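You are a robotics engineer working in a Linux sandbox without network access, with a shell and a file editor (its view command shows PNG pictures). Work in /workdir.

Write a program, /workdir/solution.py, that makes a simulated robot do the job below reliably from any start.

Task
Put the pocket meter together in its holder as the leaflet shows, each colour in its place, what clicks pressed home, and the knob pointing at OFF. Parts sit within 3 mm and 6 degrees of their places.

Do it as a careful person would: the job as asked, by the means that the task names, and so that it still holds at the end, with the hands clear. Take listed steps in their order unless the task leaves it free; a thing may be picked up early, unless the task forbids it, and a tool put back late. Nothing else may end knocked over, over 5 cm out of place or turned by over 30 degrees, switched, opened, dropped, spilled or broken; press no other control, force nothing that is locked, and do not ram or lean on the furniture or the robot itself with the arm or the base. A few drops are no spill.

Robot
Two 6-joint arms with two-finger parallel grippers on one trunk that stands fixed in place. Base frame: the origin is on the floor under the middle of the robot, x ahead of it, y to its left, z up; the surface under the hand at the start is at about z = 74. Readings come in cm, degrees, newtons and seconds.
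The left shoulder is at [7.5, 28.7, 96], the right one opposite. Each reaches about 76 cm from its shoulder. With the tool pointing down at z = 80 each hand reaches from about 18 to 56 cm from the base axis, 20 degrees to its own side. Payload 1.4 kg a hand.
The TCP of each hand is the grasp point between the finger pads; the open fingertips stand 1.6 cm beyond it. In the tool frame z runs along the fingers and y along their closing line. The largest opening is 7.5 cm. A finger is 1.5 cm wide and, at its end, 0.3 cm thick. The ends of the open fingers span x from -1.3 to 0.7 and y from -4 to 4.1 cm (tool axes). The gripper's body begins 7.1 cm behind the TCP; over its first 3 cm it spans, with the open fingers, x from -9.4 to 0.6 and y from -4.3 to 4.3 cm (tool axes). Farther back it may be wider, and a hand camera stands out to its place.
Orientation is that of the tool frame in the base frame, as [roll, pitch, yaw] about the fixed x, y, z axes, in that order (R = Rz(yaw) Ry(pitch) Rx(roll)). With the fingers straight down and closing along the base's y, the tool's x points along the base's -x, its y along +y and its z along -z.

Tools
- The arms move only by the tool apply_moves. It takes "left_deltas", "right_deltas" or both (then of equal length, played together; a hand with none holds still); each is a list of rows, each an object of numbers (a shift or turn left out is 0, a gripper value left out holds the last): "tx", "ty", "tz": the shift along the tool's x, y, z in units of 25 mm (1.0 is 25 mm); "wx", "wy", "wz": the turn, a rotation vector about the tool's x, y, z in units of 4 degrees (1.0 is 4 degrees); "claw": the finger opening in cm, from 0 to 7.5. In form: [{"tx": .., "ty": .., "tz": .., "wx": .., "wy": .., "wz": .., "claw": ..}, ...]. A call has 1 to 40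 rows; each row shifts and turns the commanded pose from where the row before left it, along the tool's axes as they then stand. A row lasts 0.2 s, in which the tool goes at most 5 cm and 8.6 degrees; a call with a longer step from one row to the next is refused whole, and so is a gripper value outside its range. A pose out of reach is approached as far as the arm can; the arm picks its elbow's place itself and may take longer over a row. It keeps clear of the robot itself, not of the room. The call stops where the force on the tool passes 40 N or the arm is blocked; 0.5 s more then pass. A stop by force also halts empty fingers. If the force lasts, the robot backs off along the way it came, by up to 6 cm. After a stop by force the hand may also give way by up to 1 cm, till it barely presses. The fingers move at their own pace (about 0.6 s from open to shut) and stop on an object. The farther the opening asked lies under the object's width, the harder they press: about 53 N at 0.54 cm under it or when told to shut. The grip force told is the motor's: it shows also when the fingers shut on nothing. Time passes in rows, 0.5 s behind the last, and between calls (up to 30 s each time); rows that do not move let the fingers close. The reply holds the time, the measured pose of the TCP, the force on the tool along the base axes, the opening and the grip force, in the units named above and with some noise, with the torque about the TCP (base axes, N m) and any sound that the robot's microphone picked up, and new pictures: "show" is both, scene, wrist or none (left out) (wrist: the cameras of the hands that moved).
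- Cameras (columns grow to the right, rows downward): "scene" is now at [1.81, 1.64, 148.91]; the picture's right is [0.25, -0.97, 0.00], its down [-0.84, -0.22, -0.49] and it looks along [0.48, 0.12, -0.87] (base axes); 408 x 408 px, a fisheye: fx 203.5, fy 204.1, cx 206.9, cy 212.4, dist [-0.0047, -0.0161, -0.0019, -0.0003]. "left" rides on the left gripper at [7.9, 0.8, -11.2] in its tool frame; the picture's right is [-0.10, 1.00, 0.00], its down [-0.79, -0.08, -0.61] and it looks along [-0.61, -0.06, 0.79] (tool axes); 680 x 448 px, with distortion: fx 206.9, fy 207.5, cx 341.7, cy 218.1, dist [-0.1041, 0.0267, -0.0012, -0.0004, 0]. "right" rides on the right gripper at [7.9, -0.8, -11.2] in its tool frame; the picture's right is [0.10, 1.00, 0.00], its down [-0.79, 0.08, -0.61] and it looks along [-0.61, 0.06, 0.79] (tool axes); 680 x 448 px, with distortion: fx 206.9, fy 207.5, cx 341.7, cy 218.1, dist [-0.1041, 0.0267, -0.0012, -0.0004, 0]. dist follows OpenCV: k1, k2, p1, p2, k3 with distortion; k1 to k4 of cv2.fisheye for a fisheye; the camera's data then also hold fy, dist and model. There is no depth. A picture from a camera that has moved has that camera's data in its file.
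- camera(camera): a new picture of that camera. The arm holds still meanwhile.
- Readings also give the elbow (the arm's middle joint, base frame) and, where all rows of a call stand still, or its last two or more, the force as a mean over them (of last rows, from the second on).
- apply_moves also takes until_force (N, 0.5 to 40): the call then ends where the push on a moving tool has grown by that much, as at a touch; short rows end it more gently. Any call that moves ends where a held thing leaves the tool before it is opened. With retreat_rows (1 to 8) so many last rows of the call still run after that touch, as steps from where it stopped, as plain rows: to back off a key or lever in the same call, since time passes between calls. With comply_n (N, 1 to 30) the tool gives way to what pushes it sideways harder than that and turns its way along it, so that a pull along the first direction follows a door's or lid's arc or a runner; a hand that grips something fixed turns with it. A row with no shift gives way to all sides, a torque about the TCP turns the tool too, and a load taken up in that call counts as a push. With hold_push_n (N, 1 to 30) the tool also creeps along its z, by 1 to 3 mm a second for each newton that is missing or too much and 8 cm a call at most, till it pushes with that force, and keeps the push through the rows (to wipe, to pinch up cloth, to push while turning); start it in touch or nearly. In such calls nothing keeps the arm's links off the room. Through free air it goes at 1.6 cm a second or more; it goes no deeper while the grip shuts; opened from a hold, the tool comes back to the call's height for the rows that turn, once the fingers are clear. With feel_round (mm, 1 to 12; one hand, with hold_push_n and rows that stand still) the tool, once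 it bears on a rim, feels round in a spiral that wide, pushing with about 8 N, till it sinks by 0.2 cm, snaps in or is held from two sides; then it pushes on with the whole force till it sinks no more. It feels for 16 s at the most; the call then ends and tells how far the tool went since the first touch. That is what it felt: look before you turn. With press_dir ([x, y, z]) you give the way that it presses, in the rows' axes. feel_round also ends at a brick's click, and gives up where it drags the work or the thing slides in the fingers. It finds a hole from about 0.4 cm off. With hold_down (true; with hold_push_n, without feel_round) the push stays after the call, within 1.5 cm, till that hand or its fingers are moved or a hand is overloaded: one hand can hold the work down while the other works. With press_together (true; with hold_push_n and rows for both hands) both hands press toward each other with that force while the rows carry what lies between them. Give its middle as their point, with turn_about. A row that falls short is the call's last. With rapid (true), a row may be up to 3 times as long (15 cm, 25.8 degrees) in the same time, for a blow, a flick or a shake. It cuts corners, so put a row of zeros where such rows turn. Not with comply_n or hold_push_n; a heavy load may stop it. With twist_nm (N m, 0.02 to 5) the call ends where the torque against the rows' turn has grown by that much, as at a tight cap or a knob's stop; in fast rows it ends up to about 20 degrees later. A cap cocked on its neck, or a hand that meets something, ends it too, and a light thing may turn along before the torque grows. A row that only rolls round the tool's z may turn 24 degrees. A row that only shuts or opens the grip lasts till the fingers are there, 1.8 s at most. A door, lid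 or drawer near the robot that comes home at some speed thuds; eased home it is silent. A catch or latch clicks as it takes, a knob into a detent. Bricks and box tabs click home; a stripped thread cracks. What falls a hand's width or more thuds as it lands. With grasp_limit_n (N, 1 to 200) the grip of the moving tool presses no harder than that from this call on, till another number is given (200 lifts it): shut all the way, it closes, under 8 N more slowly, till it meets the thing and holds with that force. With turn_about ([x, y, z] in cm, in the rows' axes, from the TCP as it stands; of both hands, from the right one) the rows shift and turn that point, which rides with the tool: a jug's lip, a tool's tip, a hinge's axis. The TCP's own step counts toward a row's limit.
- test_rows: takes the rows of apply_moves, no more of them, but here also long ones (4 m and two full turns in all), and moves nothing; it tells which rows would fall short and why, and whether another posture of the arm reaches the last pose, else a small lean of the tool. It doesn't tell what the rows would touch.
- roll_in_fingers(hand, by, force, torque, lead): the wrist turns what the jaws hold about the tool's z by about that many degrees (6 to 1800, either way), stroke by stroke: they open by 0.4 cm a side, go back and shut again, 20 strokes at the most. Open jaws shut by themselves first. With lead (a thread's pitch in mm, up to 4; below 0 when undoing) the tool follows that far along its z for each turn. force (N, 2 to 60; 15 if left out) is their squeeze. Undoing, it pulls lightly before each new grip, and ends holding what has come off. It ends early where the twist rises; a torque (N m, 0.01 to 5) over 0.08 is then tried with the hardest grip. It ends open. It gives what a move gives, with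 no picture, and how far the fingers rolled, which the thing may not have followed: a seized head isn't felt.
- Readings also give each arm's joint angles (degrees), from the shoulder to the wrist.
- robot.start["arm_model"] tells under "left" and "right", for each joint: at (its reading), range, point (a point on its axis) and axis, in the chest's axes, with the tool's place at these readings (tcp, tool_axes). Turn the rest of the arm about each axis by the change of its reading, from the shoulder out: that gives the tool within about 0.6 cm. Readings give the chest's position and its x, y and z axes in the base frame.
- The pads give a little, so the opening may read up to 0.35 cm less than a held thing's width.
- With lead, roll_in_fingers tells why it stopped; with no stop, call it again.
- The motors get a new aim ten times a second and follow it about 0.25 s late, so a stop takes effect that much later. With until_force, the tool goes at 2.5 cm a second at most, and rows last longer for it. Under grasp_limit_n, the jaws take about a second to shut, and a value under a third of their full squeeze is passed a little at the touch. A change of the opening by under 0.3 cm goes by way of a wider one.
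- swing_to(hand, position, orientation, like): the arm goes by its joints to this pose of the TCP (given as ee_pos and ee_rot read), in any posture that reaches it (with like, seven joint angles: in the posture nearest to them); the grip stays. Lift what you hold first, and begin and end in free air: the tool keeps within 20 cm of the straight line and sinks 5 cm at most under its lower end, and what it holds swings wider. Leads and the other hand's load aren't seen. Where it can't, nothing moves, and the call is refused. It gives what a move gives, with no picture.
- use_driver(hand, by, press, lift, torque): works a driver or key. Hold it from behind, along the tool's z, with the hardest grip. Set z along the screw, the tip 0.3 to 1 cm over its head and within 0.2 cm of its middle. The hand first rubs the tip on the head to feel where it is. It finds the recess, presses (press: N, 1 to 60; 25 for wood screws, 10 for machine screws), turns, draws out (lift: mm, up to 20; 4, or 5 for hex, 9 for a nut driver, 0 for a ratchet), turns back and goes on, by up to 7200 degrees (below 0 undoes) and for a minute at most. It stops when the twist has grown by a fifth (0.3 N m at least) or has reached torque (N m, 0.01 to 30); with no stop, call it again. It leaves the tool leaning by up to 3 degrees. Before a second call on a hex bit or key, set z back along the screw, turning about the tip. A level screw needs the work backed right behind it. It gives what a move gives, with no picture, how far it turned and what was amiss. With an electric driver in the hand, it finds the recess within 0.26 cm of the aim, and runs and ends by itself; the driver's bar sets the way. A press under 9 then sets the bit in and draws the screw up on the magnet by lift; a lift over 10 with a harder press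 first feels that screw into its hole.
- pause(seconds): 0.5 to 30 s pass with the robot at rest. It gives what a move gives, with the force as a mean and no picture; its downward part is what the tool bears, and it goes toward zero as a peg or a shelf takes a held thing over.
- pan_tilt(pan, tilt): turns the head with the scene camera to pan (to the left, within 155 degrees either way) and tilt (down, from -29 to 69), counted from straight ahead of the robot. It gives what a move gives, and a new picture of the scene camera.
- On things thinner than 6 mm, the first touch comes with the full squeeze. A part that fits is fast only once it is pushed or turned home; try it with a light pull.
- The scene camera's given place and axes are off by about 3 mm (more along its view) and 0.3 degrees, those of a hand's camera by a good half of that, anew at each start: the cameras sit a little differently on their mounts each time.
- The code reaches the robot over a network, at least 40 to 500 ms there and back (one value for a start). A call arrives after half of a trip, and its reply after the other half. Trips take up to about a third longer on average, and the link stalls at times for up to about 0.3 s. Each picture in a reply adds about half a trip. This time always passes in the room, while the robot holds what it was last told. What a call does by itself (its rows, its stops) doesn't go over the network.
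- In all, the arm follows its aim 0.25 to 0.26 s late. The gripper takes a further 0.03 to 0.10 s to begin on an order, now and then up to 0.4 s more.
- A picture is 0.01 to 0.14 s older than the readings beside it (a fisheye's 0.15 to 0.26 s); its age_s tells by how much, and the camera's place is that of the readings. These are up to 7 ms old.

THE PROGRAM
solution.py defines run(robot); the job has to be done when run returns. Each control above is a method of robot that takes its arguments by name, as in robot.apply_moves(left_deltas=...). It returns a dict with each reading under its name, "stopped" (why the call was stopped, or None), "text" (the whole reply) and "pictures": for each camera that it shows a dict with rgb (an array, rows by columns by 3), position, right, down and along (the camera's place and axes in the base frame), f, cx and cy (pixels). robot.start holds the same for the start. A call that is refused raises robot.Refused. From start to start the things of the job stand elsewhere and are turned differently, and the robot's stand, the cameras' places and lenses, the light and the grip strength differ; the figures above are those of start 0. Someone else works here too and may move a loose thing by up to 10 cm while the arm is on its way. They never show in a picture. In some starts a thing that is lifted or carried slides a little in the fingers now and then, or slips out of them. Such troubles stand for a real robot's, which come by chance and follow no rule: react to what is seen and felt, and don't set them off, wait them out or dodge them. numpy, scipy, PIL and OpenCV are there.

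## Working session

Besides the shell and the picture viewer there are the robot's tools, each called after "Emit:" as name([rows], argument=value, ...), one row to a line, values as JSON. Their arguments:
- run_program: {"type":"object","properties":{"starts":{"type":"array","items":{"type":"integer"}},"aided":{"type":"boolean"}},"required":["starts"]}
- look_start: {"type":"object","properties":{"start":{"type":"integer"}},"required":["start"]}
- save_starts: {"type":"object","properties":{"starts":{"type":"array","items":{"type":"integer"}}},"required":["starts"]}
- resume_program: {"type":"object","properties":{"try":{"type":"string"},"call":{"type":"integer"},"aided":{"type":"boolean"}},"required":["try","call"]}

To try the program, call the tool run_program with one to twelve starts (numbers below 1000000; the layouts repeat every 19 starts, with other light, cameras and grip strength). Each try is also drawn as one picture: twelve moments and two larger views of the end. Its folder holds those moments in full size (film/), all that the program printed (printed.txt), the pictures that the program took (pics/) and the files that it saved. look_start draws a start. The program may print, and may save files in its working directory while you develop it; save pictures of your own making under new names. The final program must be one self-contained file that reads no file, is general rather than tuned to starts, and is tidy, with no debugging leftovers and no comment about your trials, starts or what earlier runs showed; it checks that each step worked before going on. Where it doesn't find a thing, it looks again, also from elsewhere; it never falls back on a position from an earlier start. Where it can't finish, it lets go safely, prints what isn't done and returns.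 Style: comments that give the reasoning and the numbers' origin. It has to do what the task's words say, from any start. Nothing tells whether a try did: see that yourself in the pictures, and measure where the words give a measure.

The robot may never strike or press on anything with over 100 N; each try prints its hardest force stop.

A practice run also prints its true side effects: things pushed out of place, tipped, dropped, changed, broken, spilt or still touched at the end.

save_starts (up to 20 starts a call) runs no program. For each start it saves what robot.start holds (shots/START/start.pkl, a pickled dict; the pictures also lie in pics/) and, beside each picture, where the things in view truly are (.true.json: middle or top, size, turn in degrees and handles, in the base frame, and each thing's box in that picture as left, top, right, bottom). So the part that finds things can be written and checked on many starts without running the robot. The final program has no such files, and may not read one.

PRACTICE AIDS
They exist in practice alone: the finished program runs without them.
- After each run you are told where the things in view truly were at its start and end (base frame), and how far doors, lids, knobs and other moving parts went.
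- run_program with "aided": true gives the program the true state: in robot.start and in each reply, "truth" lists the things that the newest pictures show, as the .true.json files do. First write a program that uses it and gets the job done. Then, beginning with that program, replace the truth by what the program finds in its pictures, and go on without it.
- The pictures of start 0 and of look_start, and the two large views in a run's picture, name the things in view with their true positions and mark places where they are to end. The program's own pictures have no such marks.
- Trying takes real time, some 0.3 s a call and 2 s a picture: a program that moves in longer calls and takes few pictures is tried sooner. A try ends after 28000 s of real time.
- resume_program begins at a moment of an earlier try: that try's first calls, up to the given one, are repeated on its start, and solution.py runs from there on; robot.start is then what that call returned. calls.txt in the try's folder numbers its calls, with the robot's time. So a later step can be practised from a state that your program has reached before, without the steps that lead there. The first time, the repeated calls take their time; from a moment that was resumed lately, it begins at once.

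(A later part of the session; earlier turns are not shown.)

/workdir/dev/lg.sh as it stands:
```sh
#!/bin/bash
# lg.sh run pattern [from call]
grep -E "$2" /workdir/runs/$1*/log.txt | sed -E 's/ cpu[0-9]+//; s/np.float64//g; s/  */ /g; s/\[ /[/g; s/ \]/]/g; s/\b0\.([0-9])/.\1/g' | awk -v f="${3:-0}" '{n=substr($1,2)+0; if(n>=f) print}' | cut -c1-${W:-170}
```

Emit:
run_program(starts=[224,209,210,213,214,216,218,222])

```text
start 224: the program ran to its end; ended at 553 s after 284 calls; force stops 0; side effects: none; picture: runs/032_start224/film.png
truly, at the start (base frame, cm): meter board middle [38.6, 24.6, 77.1], turned -107.0 degrees; display block middle [39.9, -10.4, 75.5], turned -154.0 degrees; switch rotor middle [49.0, -5.6, 75.5], turned -95.0 degrees; block battery middle [48.0, 4.6, 75.6], turned 41.0 degrees; white fuse middle [32.7, -2.4, 75.9], turned -81.0 degrees; orange fuse middle [32.0, 1.5, 75.9], turned -81.0 degrees; white button middle [35.2, -4.6, 75.5], turned 64.0 degrees; meter front shell middle [41.1, 32.9, 75.7], turned -107.0 degrees; range knob middle [40.2, -4.7, 75.9], turned 145.0 degrees; black socket collar middle [36.3, 0.0, 75.3], turned 20.0 degrees; red socket collar middle [44.8, -1.9, 75.3], turned -52.0 degrees; parts board middle [41.1, -3.1, 75.0], turned -81.0 degrees; parts board middle [39.9, 28.9, 74.9], turned -107.0 degrees; meter back shell middle [48.5, 13.0, 75.8], turned -90.0 degrees; folded grey t-shirt middle [46.9, -33.7, 76.9], turned -89.0 degrees; folded grey t-shirt middle [47.6, -33.4, 74.9], turned -91.0 degrees
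truly, at the end (base frame, cm): meter board middle [48.4, 13.0, 77.9], turned -90.0 degrees; display block middle [52.6, 13.0, 77.5], turned -90.0 degrees; meter front shell middle [48.5, 13.0, 77.7], turned -90.0 degrees; range knob middle [39.9, -4.2, 75.9], turned 148.0 degrees; black socket collar middle [36.3, 0.0, 75.3], turned 19.0 degrees; red socket collar middle [44.8, -1.9, 75.3], turned -52.0 degrees; remote control middle [34.5, -55.5, 74.8], turned -88.0 degrees; folded grey t-shirt middle [46.9, -33.7, 76.9], turned -89.0 degrees; parts board middle [39.9, 28.9, 74.9], turned -107.0 degrees; folded grey t-shirt middle [47.6, -33.4, 74.9], turned -91.0 degrees; mended tuner middle [50.4, -55.0, 74.9], turned -2.0 degrees; battery pack middle [60.7, -58.0, 74.8], turned -94.0 degrees
Stopped at knob: it is nowhere to be seen.
Not in place: knob, black collar, red collar.

start 209: the program ran to its end; ended at 1209 s after 596 calls; force stops 0; side effects: none; picture: runs/032_start209/film.png
truly, at the start (base frame, cm): meter board middle [52.6, 20.1, 77.1], turned -84.0 degrees; display block middle [54.9, -2.6, 75.5], turned 58.0 degrees; switch rotor middle [48.5, -9.8, 75.5], turned -81.0 degrees; block battery middle [44.7, -3.9, 75.6], turned -67.0 degrees; white fuse middle [39.8, -8.0, 75.9], turned -87.0 degrees; orange fuse middle [39.6, -4.0, 75.9], turned -87.0 degrees; white button middle [37.3, -10.8, 75.5], turned -28.0 degrees; black button middle [42.1, -10.2, 75.5], turned -180.0 degrees; meter front shell middle [51.6, 28.8, 75.7], turned -84.0 degrees; range knob middle [50.5, -14.9, 76.0], turned -87.0 degrees; black socket collar middle [58.8, -9.1, 75.3], turned 147.0 degrees; red socket collar middle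 [54.2, -16.9, 75.3], turned -162.0 degrees; parts board middle [48.1, -9.5, 75.0], turned -87.0 degrees; folded grey t-shirt middle [46.9, -38.7, 76.9], turned -89.0 degrees; meter back shell middle [48.5, 8.0, 75.8], turned -90.0 degrees; folded grey t-shirt middle [47.6, -38.4, 74.9], turned -91.0 degrees
truly, at the end (base frame, cm): meter board middle [48.5, 8.1, 77.9], turned -90.0 degrees; display block middle [55.4, -3.0, 75.5], turned 58.0 degrees; switch rotor middle [49.0, -10.2, 75.5], turned -81.0 degrees; white button middle [37.8, -11.3, 75.5], turned -28.0 degrees; black button middle [42.6, -10.7, 75.5], turned -180.0 degrees; meter front shell middle [51.6, 28.8, 75.7], turned -84.0 degrees; range knob middle [51.0, -15.3, 76.0], turned -86.0 degrees; black socket collar middle [59.3, -9.5, 75.3], turned 147.0 degrees; red socket collar middle [54.7, -17.3, 75.3], turned -161.0 degrees; remote control middle [34.5, -60.5, 74.8], turned -88.0 degrees; folded grey t-shirt middle [46.9, -38.7, 76.9], turned -89.0 degrees; folded grey t-shirt middle [47.6, -38.4, 74.9], turned -91.0 degrees; mended tuner middle [50.3, -60.0, 74.9], turned -2.0 degrees; parts board middle [52.1, 24.6, 74.9], turned -84.0 degrees
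Stopped at orange fuse: it could not be gripped.
Not in place: orange fuse, white button, black button, rotor, display, front shell, knob, black collar, red collar.

start 210: the program ran to its end; ended at 813 s after 332 calls; force stops 0; side effects: none; picture: runs/032_start210/film.png
truly, at the start (base frame, cm): meter board middle [34.3, 15.0, 77.1], turned -107.0 degrees; display block middle [45.8, -17.9, 75.5], turned -96.0 degrees; switch rotor middle [36.4, -8.2, 75.5], turned -29.0 degrees; block battery middle [47.9, -8.1, 75.6], turned 68.0 degrees; white fuse middle [30.1, -9.8, 75.9], turned -96.0 degrees; orange fuse middle [30.5, -5.8, 75.9], turned -96.0 degrees; white button middle [40.6, -14.7, 75.5], turned 62.0 degrees; black button middle [26.3, -19.4, 75.5], turned 36.0 degrees; meter front shell middle [36.9, 23.3, 75.7], turned -107.0 degrees; range knob middle [32.5, -18.0, 75.9], turned -45.0 degrees; black socket collar middle [37.3, -14.1, 75.3], turned -175.0 degrees; red socket collar middle [28.0, -16.3, 75.3], turned 21.0 degrees; parts board middle [38.1, -12.6, 75.0], turned -96.0 degrees; folded grey t-shirt middle [41.9, -43.7, 76.9], turned -89.0 degrees; parts board middle [35.7, 19.3, 74.9], turned -107.0 degrees; meter back shell middle [43.5, 3.0, 75.8], turned -90.0 degrees
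truly, at the end (base frame, cm): meter board middle [43.5, 3.0, 77.9], turned -91.0 degrees; display block middle [47.7, 2.9, 77.5], turned -91.0 degrees; white button middle [50.1, 4.2, 78.3], turned 76.0 degrees; black button middle [50.0, 1.6, 78.3], turned 65.0 degrees; meter front shell middle [43.5, 3.0, 77.7], turned -90.0 degrees; range knob middle [44.1, 3.0, 79.0], turned -91.0 degrees; black socket collar middle [36.9, 4.3, 79.1], turned -161.0 degrees; red socket collar middle [36.9, 1.7, 79.1], turned 32.0 degrees; folded grey t-shirt middle [41.9, -43.7, 76.9], turned -89.0 degrees; folded grey t-shirt middle [42.6, -43.4, 74.9], turned -91.0 degrees; remote control middle [29.5, -65.5, 74.8], turned -88.0 degrees; mended tuner middle [45.3, -65.0, 74.9], turned -2.0 degrees; parts board middle [35.7, 19.3, 74.9], turned -107.0 degrees; battery pack middle [55.7, -68.0, 74.8], turned -94.0 degrees; parts board middle [38.1, -12.6, 75.0], turned -96.0 degrees
The meter is together, with the knob at OFF.

start 213: the program ran to its end; ended at 589 s after 257 calls; force stops 0; side effects: none; picture: runs/032_start213/film.png
truly, at the start (base frame, cm): meter board middle [41.2, 22.3, 77.1], turned -87.0 degrees; display block middle [42.6, -11.9, 75.5], turned 36.0 degrees; switch rotor middle [32.5, 1.1, 75.5], turned -14.0 degrees; block battery middle [41.8, -0.7, 75.6], turned -90.0 degrees; white fuse middle [25.4, -3.3, 75.9], turned -90.0 degrees; orange fuse middle [25.4, 0.7, 75.9], turned -90.0 degrees; white button middle [28.1, -7.2, 75.5], turned 160.0 degrees; black button middle [22.9, -10.5, 75.5], turned -32.0 degrees; meter front shell middle [40.8, 31.0, 75.7], turned -87.0 degrees; range knob middle [35.7,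 -8.3, 75.9], turned 35.0 degrees; black socket collar middle [37.8, -4.3, 75.3], turned -3.0 degrees; red socket collar middle [34.0, -4.5, 75.3], turned 77.0 degrees; parts board middle [33.6, -5.4, 75.0], turned -90.0 degrees; meter back shell middle [38.5, 13.0, 75.8], turned -90.0 degrees; parts board middle [41.0, 26.8, 74.9], turned -87.0 degrees; folded grey t-shirt middle [36.9, -33.7, 76.9], turned -89.0 degrees
truly, at the end (base frame, cm): meter board middle [38.5, 13.0, 77.9], turned -90.0 degrees; display block middle [42.7, 13.0, 77.5], turned 90.0 degrees; meter front shell middle [38.5, 13.0, 77.7], turned -90.0 degrees; range knob middle [35.7, -8.3, 75.9], turned 35.0 degrees; black socket collar middle [37.8, -4.3, 75.3], turned -3.0 degrees; red socket collar middle [34.0, -4.5, 75.3], turned 77.0 degrees; remote control middle [24.5, -55.5, 74.8], turned -88.0 degrees; folded grey t-shirt middle [36.9, -33.7, 76.9], turned -89.0 degrees; mended tuner middle [40.4, -55.0, 74.9], turned -2.0 degrees; folded grey t-shirt middle [37.6, -33.4, 74.9], turned -91.0 degrees; parts board middle [41.0, 26.8, 74.9], turned -87.0 degrees; battery pack middle [50.7, -58.0, 74.8], turned -94.0 degrees; meter back shell middle [38.5, 13.0, 75.8], turned -90.0 degrees
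Stopped at knob: it is nowhere to be seen.
Not in place: knob, black collar, red collar.

start 214: the program ran to its end; ended at 643 s after 333 calls; force stops 0; side effects: none; picture: runs/032_start214/film.png
truly, at the start (base frame, cm): meter board middle [46.4, 24.9, 77.1], turned -97.0 degrees; display block middle [58.2, -13.0, 75.5], turned -167.0 degrees; switch rotor middle [47.6, -0.8, 75.5], turned 138.0 degrees; block battery middle [55.9, -3.4, 75.6], turned 0.0 degrees; white fuse middle [42.4, -2.8, 75.9], turned -91.0 degrees; orange fuse middle [42.4, 1.2, 75.9], turned -91.0 degrees; white button middle [46.0, 3.6, 75.5], turned -67.0 degrees; black button middle [41.5, 3.7, 75.5], turned -173.0 degrees; meter front shell middle [47.4, 33.6, 75.7], turned -97.0 degrees; range knob middle [52.5, -10.4, 76.0], turned -91.0 degrees; black socket collar middle [41.7, -5.2, 75.3], turned 92.0 degrees; red socket collar middle [53.5, 2.8, 75.3], turned 129.0 degrees; parts board middle [46.9, 29.4, 74.9], turned -97.0 degrees; parts board middle [50.6, -4.9, 75.0], turned -91.0 degrees; meter back shell middle [53.5, 13.0, 75.8], turned -90.0 degrees; folded grey t-shirt middle [51.9, -33.7, 76.9], turned -89.0 degrees
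truly, at the end (base frame, cm): meter board middle [53.5, 13.1, 77.9], turned -90.0 degrees; display block middle [57.7, 13.1, 77.5], turned -90.0 degrees; white button middle [60.1, 14.4, 78.3], turned -52.0 degrees; black button middle [60.1, 11.8, 78.3], turned -173.0 degrees; meter front shell middle [53.5, 13.0, 77.7], turned -90.0 degrees; range knob middle [54.1, 13.0, 79.0], turned -90.0 degrees; black socket collar middle [46.9, 14.3, 79.1], turned 125.0 degrees; red socket collar middle [46.9, 11.7, 79.1], turned 144.0 degrees; remote control middle [39.5, -55.5, 74.8], turned -88.0 degrees; parts board middle [46.9, 29.4, 74.9], turned -97.0 degrees; folded grey t-shirt middle [51.9, -33.7, 76.9], turned -89.0 degrees; folded grey t-shirt middle [52.6, -33.4, 74.9], turned -91.0 degrees; mended tuner middle [55.3, -55.0, 74.9], turned -2.0 degrees
The meter is together, with the knob at OFF.

start 216: the program ran to its end; ended at 340 s after 155 calls; force stops 0; side effects: none; picture: runs/032_start216/film.png
truly, at the start (base frame, cm): meter board middle [47.5, 15.8, 77.1], turned -80.0 degrees; display block middle [50.7, -14.9, 75.5], turned -21.0 degrees; switch rotor middle [38.2, -12.4, 75.5], turned 29.0 degrees; block battery middle [49.5, -7.2, 75.6], turned -87.0 degrees; white fuse middle [33.3, -10.8, 75.9], turned -87.0 degrees; orange fuse middle [33.1, -6.8, 75.9], turned -87.0 degrees; white button middle [39.7, -20.2, 75.5], turned 15.0 degrees; black button middle [32.2, -18.9, 75.5], turned -72.0 degrees; meter front shell middle [45.9, 24.4, 75.7], turned -80.0 degrees; range knob middle [43.8, -17.8, 76.0], turned -87.0 degrees; black socket collar middle [37.8, -6.9, 75.3], turned 2.0 degrees; red socket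 collar middle [44.7, -14.0, 75.3], turned -120.0 degrees; parts board middle [41.6, -12.4, 75.0], turned -87.0 degrees; meter back shell middle [48.5, 3.0, 75.8], turned -90.0 degrees; parts board middle [46.7, 20.2, 74.9], turned -80.0 degrees; folded grey t-shirt middle [46.9, -43.7, 76.9], turned -89.0 degrees
truly, at the end (base frame, cm): meter board middle [48.6, 3.0, 77.9], turned -90.0 degrees; display block middle [50.7, -14.9, 75.5], turned -21.0 degrees; switch rotor middle [38.2, -12.4, 75.5], turned 29.0 degrees; white fuse middle [45.1, 4.3, 77.5], turned -90.0 degrees; orange fuse middle [45.1, 1.7, 77.6], turned -90.0 degrees; white button middle [55.2, 4.3, 78.3], turned 30.0 degrees; black button middle [32.3, -19.0, 75.5], turned -72.0 degrees; meter front shell middle [45.9, 24.4, 75.7], turned -80.0 degrees; range knob middle [43.8, -17.8, 76.0], turned -87.0 degrees; black socket collar middle [37.8, -6.9, 75.3], turned 3.0 degrees; red socket collar middle [44.7, -14.0, 75.3], turned -120.0 degrees; remote control middle [34.5, -65.5, 74.8], turned -88.0 degrees; folded grey t-shirt middle [46.9, -43.7, 76.9], turned -89.0 degrees; folded grey t-shirt middle [47.6, -43.4, 74.9], turned -91.0 degrees; mended tuner middle [50.3, -65.0, 74.9], turned -2.0 degrees; parts board middle [46.7, 20.2, 74.9], turned -80.0 degrees
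Stopped at white button: no arm can take it from where it lies.
Not in place: white button, black button, rotor, display, front shell, knob, black collar, red collar.

start 218: the program ran to its end; ended at 570 s after 294 calls; force stops 0; side effects: none; picture: runs/032_start218/film.png
truly, at the start (base frame, cm): meter board middle [53.5, 29.5, 77.1], turned -90.0 degrees; display block middle [50.2, -4.8, 75.5], turned -49.0 degrees; switch rotor middle [38.7, -4.5, 75.5], turned 158.0 degrees; block battery middle [52.2, 5.4, 75.6], turned -96.0 degrees; white fuse middle [35.6, 4.2, 75.9], turned -96.0 degrees; orange fuse middle [36.0, 8.2, 75.9], turned -96.0 degrees; white button middle [34.7, -0.7, 75.5], turned -91.0 degrees; black button middle [38.6, 10.6, 75.5], turned -37.0 degrees; meter front shell middle [53.5, 38.2, 75.7], turned -90.0 degrees; range knob middle [41.6, 0.2, 75.9], turned 3.0 degrees; black socket collar middle [46.1, 0.6, 75.3], turned 120.0 degrees; red socket collar middle [51.6, 0.5, 75.3], turned 125.0 degrees; remote control middle [39.5, -50.5, 74.8], turned -88.0 degrees; parts board middle [53.5, 34.0, 74.9], turned -90.0 degrees; meter back shell middle [53.5, 18.0, 75.8], turned -90.0 degrees; folded grey t-shirt middle [51.9, -28.7, 76.9], turned -89.0 degrees
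truly, at the end (base frame, cm): meter board middle [53.5, 18.0, 77.9], turned -90.0 degrees; display block middle [57.7, 18.0, 77.5], turned -90.0 degrees; white button middle [60.1, 19.3, 78.3], turned -60.0 degrees; black button middle [60.1, 16.7, 78.3], turned -20.0 degrees; meter front shell middle [53.5, 18.0, 77.7], turned -90.0 degrees; range knob middle [54.1, 18.0, 79.0], turned -90.0 degrees; black socket collar middle [46.9, 19.3, 79.1], turned 132.0 degrees; red socket collar middle [46.9, 16.7, 79.1], turned 140.0 degrees; remote control middle [39.5, -50.5, 74.8], turned -88.0 degrees; mended tuner middle [55.4, -50.0, 74.9], turned -2.0 degrees; folded grey t-shirt middle [51.9, -28.7, 76.9], turned -89.0 degrees; parts board middle [53.5, 34.0, 74.9], turned -90.0 degrees; folded grey t-shirt middle [52.6, -28.4, 74.9], turned -91.0 degrees
The meter is together, with the knob at OFF.

start 222: the program ran to its end; ended at 305 s after 133 calls; force stops 0; side effects: none; picture: runs/032_start222/film.png
truly, at the start (base frame, cm): meter board middle [42.8, 22.5, 77.1], turned -118.0 degrees; display block middle [58.8, -8.8, 75.5], turned -138.0 degrees; switch rotor middle [45.9, 1.1, 75.5], turned -32.0 degrees; block battery middle [57.5, -2.6, 75.6], turned -100.0 degrees; white fuse middle [41.0, -4.7, 75.9], turned -89.0 degrees; orange fuse middle [40.9, -0.7, 75.9], turned -89.0 degrees; white button middle [40.9, -10.3, 75.5], turned 140.0 degrees; black button middle [45.3, -5.1, 75.5], turned 59.0 degrees; meter front shell middle [47.0, 30.1, 75.7], turned -118.0 degrees; range knob middle [52.6, -2.2, 75.9], turned 1.0 degrees; black socket collar middle [53.0, -6.1, 75.3], turned 138.0 degrees; red socket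 collar middle [44.8, -9.6, 75.3], turned 95.0 degrees; meter back shell middle [48.5, 8.0, 75.8], turned -90.0 degrees; parts board middle [45.0, 26.4, 74.9], turned -118.0 degrees; parts board middle [49.2, -6.5, 75.0], turned -89.0 degrees; folded grey t-shirt middle [46.9, -38.7, 76.9], turned -89.0 degrees
truly, at the end (base frame, cm): meter board middle [48.4, 8.1, 77.9], turned -90.0 degrees; display block middle [58.8, -8.8, 75.5], turned -138.0 degrees; switch rotor middle [45.9, 1.1, 75.5], turned -32.0 degrees; white fuse middle [41.0, -4.6, 75.9], turned -89.0 degrees; orange fuse middle [40.9, -0.7, 75.9], turned -89.0 degrees; white button middle [40.9, -10.3, 75.5], turned 140.0 degrees; black button middle [45.3, -5.1, 75.5], turned 59.0 degrees; meter front shell middle [47.0, 30.1, 75.7], turned -118.0 degrees; range knob middle [52.6, -2.2, 75.9], turned 1.0 degrees; black socket collar middle [53.0, -6.1, 75.3], turned 138.0 degrees; red socket collar middle [44.8, -9.6, 75.3], turned 95.0 degrees; remote control middle [34.5, -60.5, 74.8], turned -88.0 degrees; folded grey t-shirt middle [46.9, -38.7, 76.9], turned -89.0 degrees; folded grey t-shirt middle [47.6, -38.4, 74.9], turned -91.0 degrees; mended tuner middle [50.3, -60.0, 74.9], turned -2.0 degrees; parts board middle [45.0, 26.4, 74.9], turned -118.0 degrees
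Stopped at white fuse: it could not be gripped.
Not in place: white fuse, orange fuse, white button, black button, rotor, display, front shell, knob, black collar, red collar.
```

```bash
cd /workdir; python dev/odd.py 032 | cut -c1-200 | head -60; for s in 224 213; do W=190 dev/lg.sh 032_start$s 'knob' | head -16; done
```

```text
== 209
   white fuse@62 l30 SLID75:.5>.62[-.04 0. -.08 .42 -3.03 .65] in(1.5) p7(-0.9) h1.8 p12(-4.5)*
   orange fuse@93 r30 in(1.6) p7(0.2) h2.8 p12(-1.7) p17(-6.3) p3(-1.0) p17(-6.1) p3(-3.1) p17(-6.1) p22(-9.4) <NOT SEATED orange fuse>
   orange fuse@136 l16 p7(-0.8) p12(-2.2) p17(-3.7) p3(1.1) p17(-3.5) p3(-1.1) p17(-4.6) p22(-6.3) <NOT SEATED orange fuse>
   orange fuse@159 l8> in(14.6) in(14.0) in(13.0) <BACK orange fuse> <BACK orange fuse> in(9.4) <BACK orange fuse> SLID434:.35>.48[-.01 .01 -.08 .08 -.16 .5] <BACK orange fuse> in(-5.0) <RESTORE board
   board@530 l16 
   board@532 l16 find546:orange fuse merit .14 score .4 87 [45.47 6.68 76.96] in(-2.2) h0.0 find560:orange fuse merit .23 score .99 8 [50.63 -4.4 74.75]
   orange fuse@560 l24 find562:orange fuse merit .26 score .99 26 [55.96 -10.46 74.76]
   orange fuse@562 r30 find565:orange fuse nothing find567:orange fuse merit .12 score .0 5 [63.44 .84 73.99] find569:orange fuse merit .21 score .86 13 [59.45 -14.4 74.73]
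   orange fuse@569 r30 find571:orange fuse nothing find573:orange fuse nothing find575:orange fuse merit .21 score .98 14 [59.68 -14.06 74.72]
   orange fuse@575 r30 find577:orange fuse nothing find579:orange fuse nothing find581:orange fuse merit .2 score .96 10 [58.7 -14.45 74.72]
   orange fuse@581 r30 find583:orange fuse nothing find585:orange fuse nothing find587:orange fuse merit .2 score .92 20 [59.05 -14.63 74.72]
   orange fuse@587 r30 find589:orange fuse nothing find591:orange fuse nothing find593:orange fuse merit .21 score .95 16 [58.69 -14.46 74.72]
   orange fuse@593 r30 find595:orange fuse nothing
== 210
   battery@37 r8 find39:orange fuse nothing find39:white fuse merit .1 score .52 98 [35.13 -.24 75.48] in(3.8) p7(2.0) h4.2 p12(-4.0)*
   board@65 l8 in(3.4) h4.7 in(-0.6) h0.8 find94:white fuse merit .44 score .78 59 [29.72 -9.46 75.76]
   white fuse@94 l8 in(2.8) p7(-1.5)* find119:orange fuse merit .24 score 1.0 15 [41.1 -10.03 74.79]
   orange fuse@119 r8 find121:orange fuse merit .25 score .66 11 [47.69 -8.55 74.79]
   orange fuse@121 r8 find123:orange fuse nothing find125:orange fuse merit .11 score .98 9 [55.27 3.55 73.99]
   orange fuse@125 r36 find127:orange fuse merit .1 score .05 227 [49.88 -7.28 85.81] find129:orange fuse merit .11 score .55 35 [56.14 11.05 79.38] find131:orange fuse merit .5 score .68 65 [30.15 -5
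   white button@152 r24 find156:white button nothing in(-2.1)*
   black button@169 l24 SLID180:.61>.77[-.04 0. -.07 -.07 -.11 -.17] in(-2.0)*
   knob@247 r16 in(-0.7) p7(-1.7) h0.8 p12(-2.7)
   knob@271 l8 p7(-2.5) p12(-3.5)
== 213
   orange fuse@87 l0 in(1.2) p7(-0.1) h0.5 p12(-1.3) p17(-1.8) p3(-0.6) p17(-2.0) p3(-0.5) p17(-1.7) p22(-2.4)
   orange fuse@116 l24 p7(-1.6)*
   white button@128 l16 find132:white button nothing in(-1.6)*
   front shell@216 l8 in(1.1) p7(-0.1)* find247:knob merit .52 score .39 138 [35.82 -8.02 74.79] find249:knob merit .39 score .47 83 [35.86 -8.25 74.79] find251:knob merit .65 score .47 150 [36.07 -7.
== 214
   front shell@241 l16 find245:front shell merit .38 score .88 486 [46.07 32.5 74.87]
   knob@262 l41 SLID277:.57>.7[.02 0. .04 -.46 1.58 -.37] in(-1.7)*
== 216
   battery@16 r16 find18:display merit .25 score .37 227 [51.64 -13.87 74.8] in(4.5) p7(2.1) h4.0 p12(-3.1)*
   white button@123 r36 in(-2.4)* <NOT SEATED, missing white button> find154:white button merit .23 score .74 26 [59.48 4.34 74.]
== 218
   battery@14 l16 find19:white button nothing in(3.4) p7(1.0) h4.0 p12(-3.8)*
   orange fuse@86 l30 in(-0.2) p7(-1.7) h1.4 p12(-5.7)* find118:white button nothing find120:white button merit .38 score .76 61 [34.72 -.4 74.81]
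   white button@120 l24 find125:white button nothing SLID131:.53>.68[-.02 -.01 -.04 -.06 -.1 0.] in(-2.6)*
   knob@222 l8 
== 222
   battery@16 r41 find18:display nothing in(3.5) p7(1.1) h4.2 p12(-3.7)*
   board@47 l16 <STOPPED stopped in row 9 (left hand): the held thing left the tool; th> <INTERRUPTED board stopped in row 9 (left hand): the held thing left th> find60:board merit .48 score .79 528 [
   board@60 l16 
   white fuse@97 l30 
   white fuse@102 l24 
   white fuse@107 l36 
   white fuse@112 l16 
   white fuse@117 l8 
   white fuse@122 l41 
   white fuse@127 l30 
== 224
   white fuse@68 l8 in(4.5) p7(3.2) h4.8 in(3.9) p7(3.2) h4.7 in(4.4) p7(-0.2)*
   white button@140 l16 SLID154:.3>.5[-.02 0. -.07 .03 .03 .01] in(-1.3)*
   front shell@232 l8 
   knob@262 l8 
   knob@267 l16 find269:knob merit .61 score .33 162 [40.47 -3.84 74.8] find272:knob merit .61 score .35 140 [40.36 -3.77 74.8] find274:knob merit .62 score .35 146 [40.34 -3.77 74.8] find276:knob mer
[16 47s] find knob merit .72 score .84 138 [40.55 -4.21 74.8] -125.03 .01 [[.72, .84], [.67, .65], [.62, .64], [.58, .48], [.58, .46]]
[262 474s] SNAP knob call 262
[262 474s] PLAN knob True ('left', (1.8), 'yaw', 235, 0, 'lean', 8, 1.0, 0, array([49.4, 13.5, 78.]))
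[267 488s] PLAN knob True ('left', (2.0), 'yaw', 235, 0, 'lean', 16, 1.0, 0, array([49.4, 13.5, 78.]))
[269 491s] look left doubt 2.2 score .83 off [-.04 .01 -.02 -.03 .01 0.] {'knob': (.08, 164)}
[269 491s] tipped knob .34 .33 1.8 [1.53 .94 0.] [40.5 -3.83 75.9]
[269 491s] review knob .08 .34 [-.04 .38 -0. 0. 0. -14.46]
[269 491s] tipped knob .34 .34 1.47 [1.41 .41 0.] [40.5 -3.82 75.89]
[269 491s] find knob merit .61 score .33 162 [40.47 -3.84 74.8] -138.99 .02 [[.64, .3], [.63, .27], [.63, .3], [.61, .34], [.61, .27]]
[272 510s] tipped knob .38 .39 1.57 [-.9 -1.29 -0.] [40.34 -3.77 75.9]
[272 510s] find knob merit .61 score .35 140 [40.36 -3.77 74.8] 83.36 .05 [[.61, .35], [.61, .38], [.58, .32], [.56, .28], [.54, .26]]
[274 516s] tipped knob .38 .39 1.57 [-1.32 -.85 -0.] [40.32 -3.77 75.91]
[274 516s] find knob merit .62 score .35 146 [40.34 -3.77 74.8] 84.65 .04 [[.62, .38], [.61, .35], [.6, .36], [.58, .31], [.57, .27]]
[276 522s] tipped knob .42 .41 1.06 [.42 -.97 0.] [40.21 -3.76 75.9]
[276 522s] find knob merit .6 score .33 134 [40.24 -3.75 74.8] 85.7 .03 [[.62, .34], [.6, .42], [.59, .29], [.58, .3], [.55, .29]]
[278 529s] tipped knob .49 .49 .44 [-.43 -.06 -0.] [40.3 -3.78 75.86]
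[12 37s] tipped knob .37 .4 .43 [.23 .37 -0.] [35.83 -8.07 75.88]
[12 37s] find knob merit .59 score .37 134 [35.87 -8.14 74.8] 128.23 .01 [[.61, .31], [.61, .34], [.59, .37], [.59, .27], [.56, .26]]
[14 51s] tipped knob .45 .49 2.46 [-2.38 -.62 0.] [35.84 -8.28 75.91]
[14 51s] find knob merit .62 score .45 119 [35.84 -8.3 74.8] -26.4 .02 [[.62, .42], [.62, .45], [.6, .4], [.6, .31], [.58, .3]]
[16 58s] tipped knob .4 .41 1.89 [-.86 1.68 0.] [35.81 -8.03 75.91]
[16 58s] find knob merit .61 score .4 137 [35.81 -8.07 74.8] 121.17 .01 [[.66, .31], [.64, .32], [.62, .26], [.62, .26], [.61, .4]]
[244 537s] SNAP knob call 244
[247 549s] tipped knob .39 .36 1.32 [-1.08 .75 -0.] [35.86 -7.97 75.88]
[247 549s] find knob merit .52 score .39 138 [35.82 -8.02 74.79] 131.71 .02 [[.55, .24], [.55, .23], [.52, .39], [.5, .21], [.49, .25]]
[249 555s] tipped knob .49 .5 .22 [-.14 -.17 0.] [35.96 -8.18 75.89]
[249 555s] find knob merit .39 score .47 83 [35.86 -8.25 74.79] -40.18 .01 [[.43, .37], [.42, .41], [.4, .38], [.39, .49], [.38, .38]]
[251 562s] tipped knob .37 .47 1.8 [.98 -1.51 0.] [36.05 -7.86 75.86]
[251 562s] find knob merit .65 score .47 150 [36.07 -7.84 74.77] 140.13 1.8 [[.65, .37], [.63, .32], [.63, .36], [.62, .34], [.62, .32]]
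[254 576s] find knob nothing
[256 582s] find knob nothing
```

```bash
cd /workdir && wc -l src/*.py && ls && ls dev
```

```text
   68 src/a_head.py
   83 src/b_solids.py
  167 src/c_models.py
  294 src/d_vision.py
  314 src/e_arm.py
  253 src/f_bench.py
  234 src/g_plan.py
  398 src/h_job.py
 1811 total
__pycache__
dev
old
pics
runs
shots
solution.py
src
start0
base.py
bundle.py
c_models_old.py
cfg.json
cmds.py
colours.py
d_vision_old.py
e1.py
e10.py
e11.py
e2.py
e3.py
e4.py
e5.py
e6.py
e7.py
e8.py
e9.py
fit004.pkl
fit004.py
fuses.py
harness.py
ins.py
kin.py
lg.sh
lib.py
looks.py
main.py
mk.sh
models.tpl
odd.py
pics.py
poses004.pkl
replay.py
show.py
sub.py
t_cradle.py
t_disp.py
t_fuse.py
t_mc.py
t_path.py
t_plan.py
t_survey.py
t_tilt.py
th004.py
zoom.py
```

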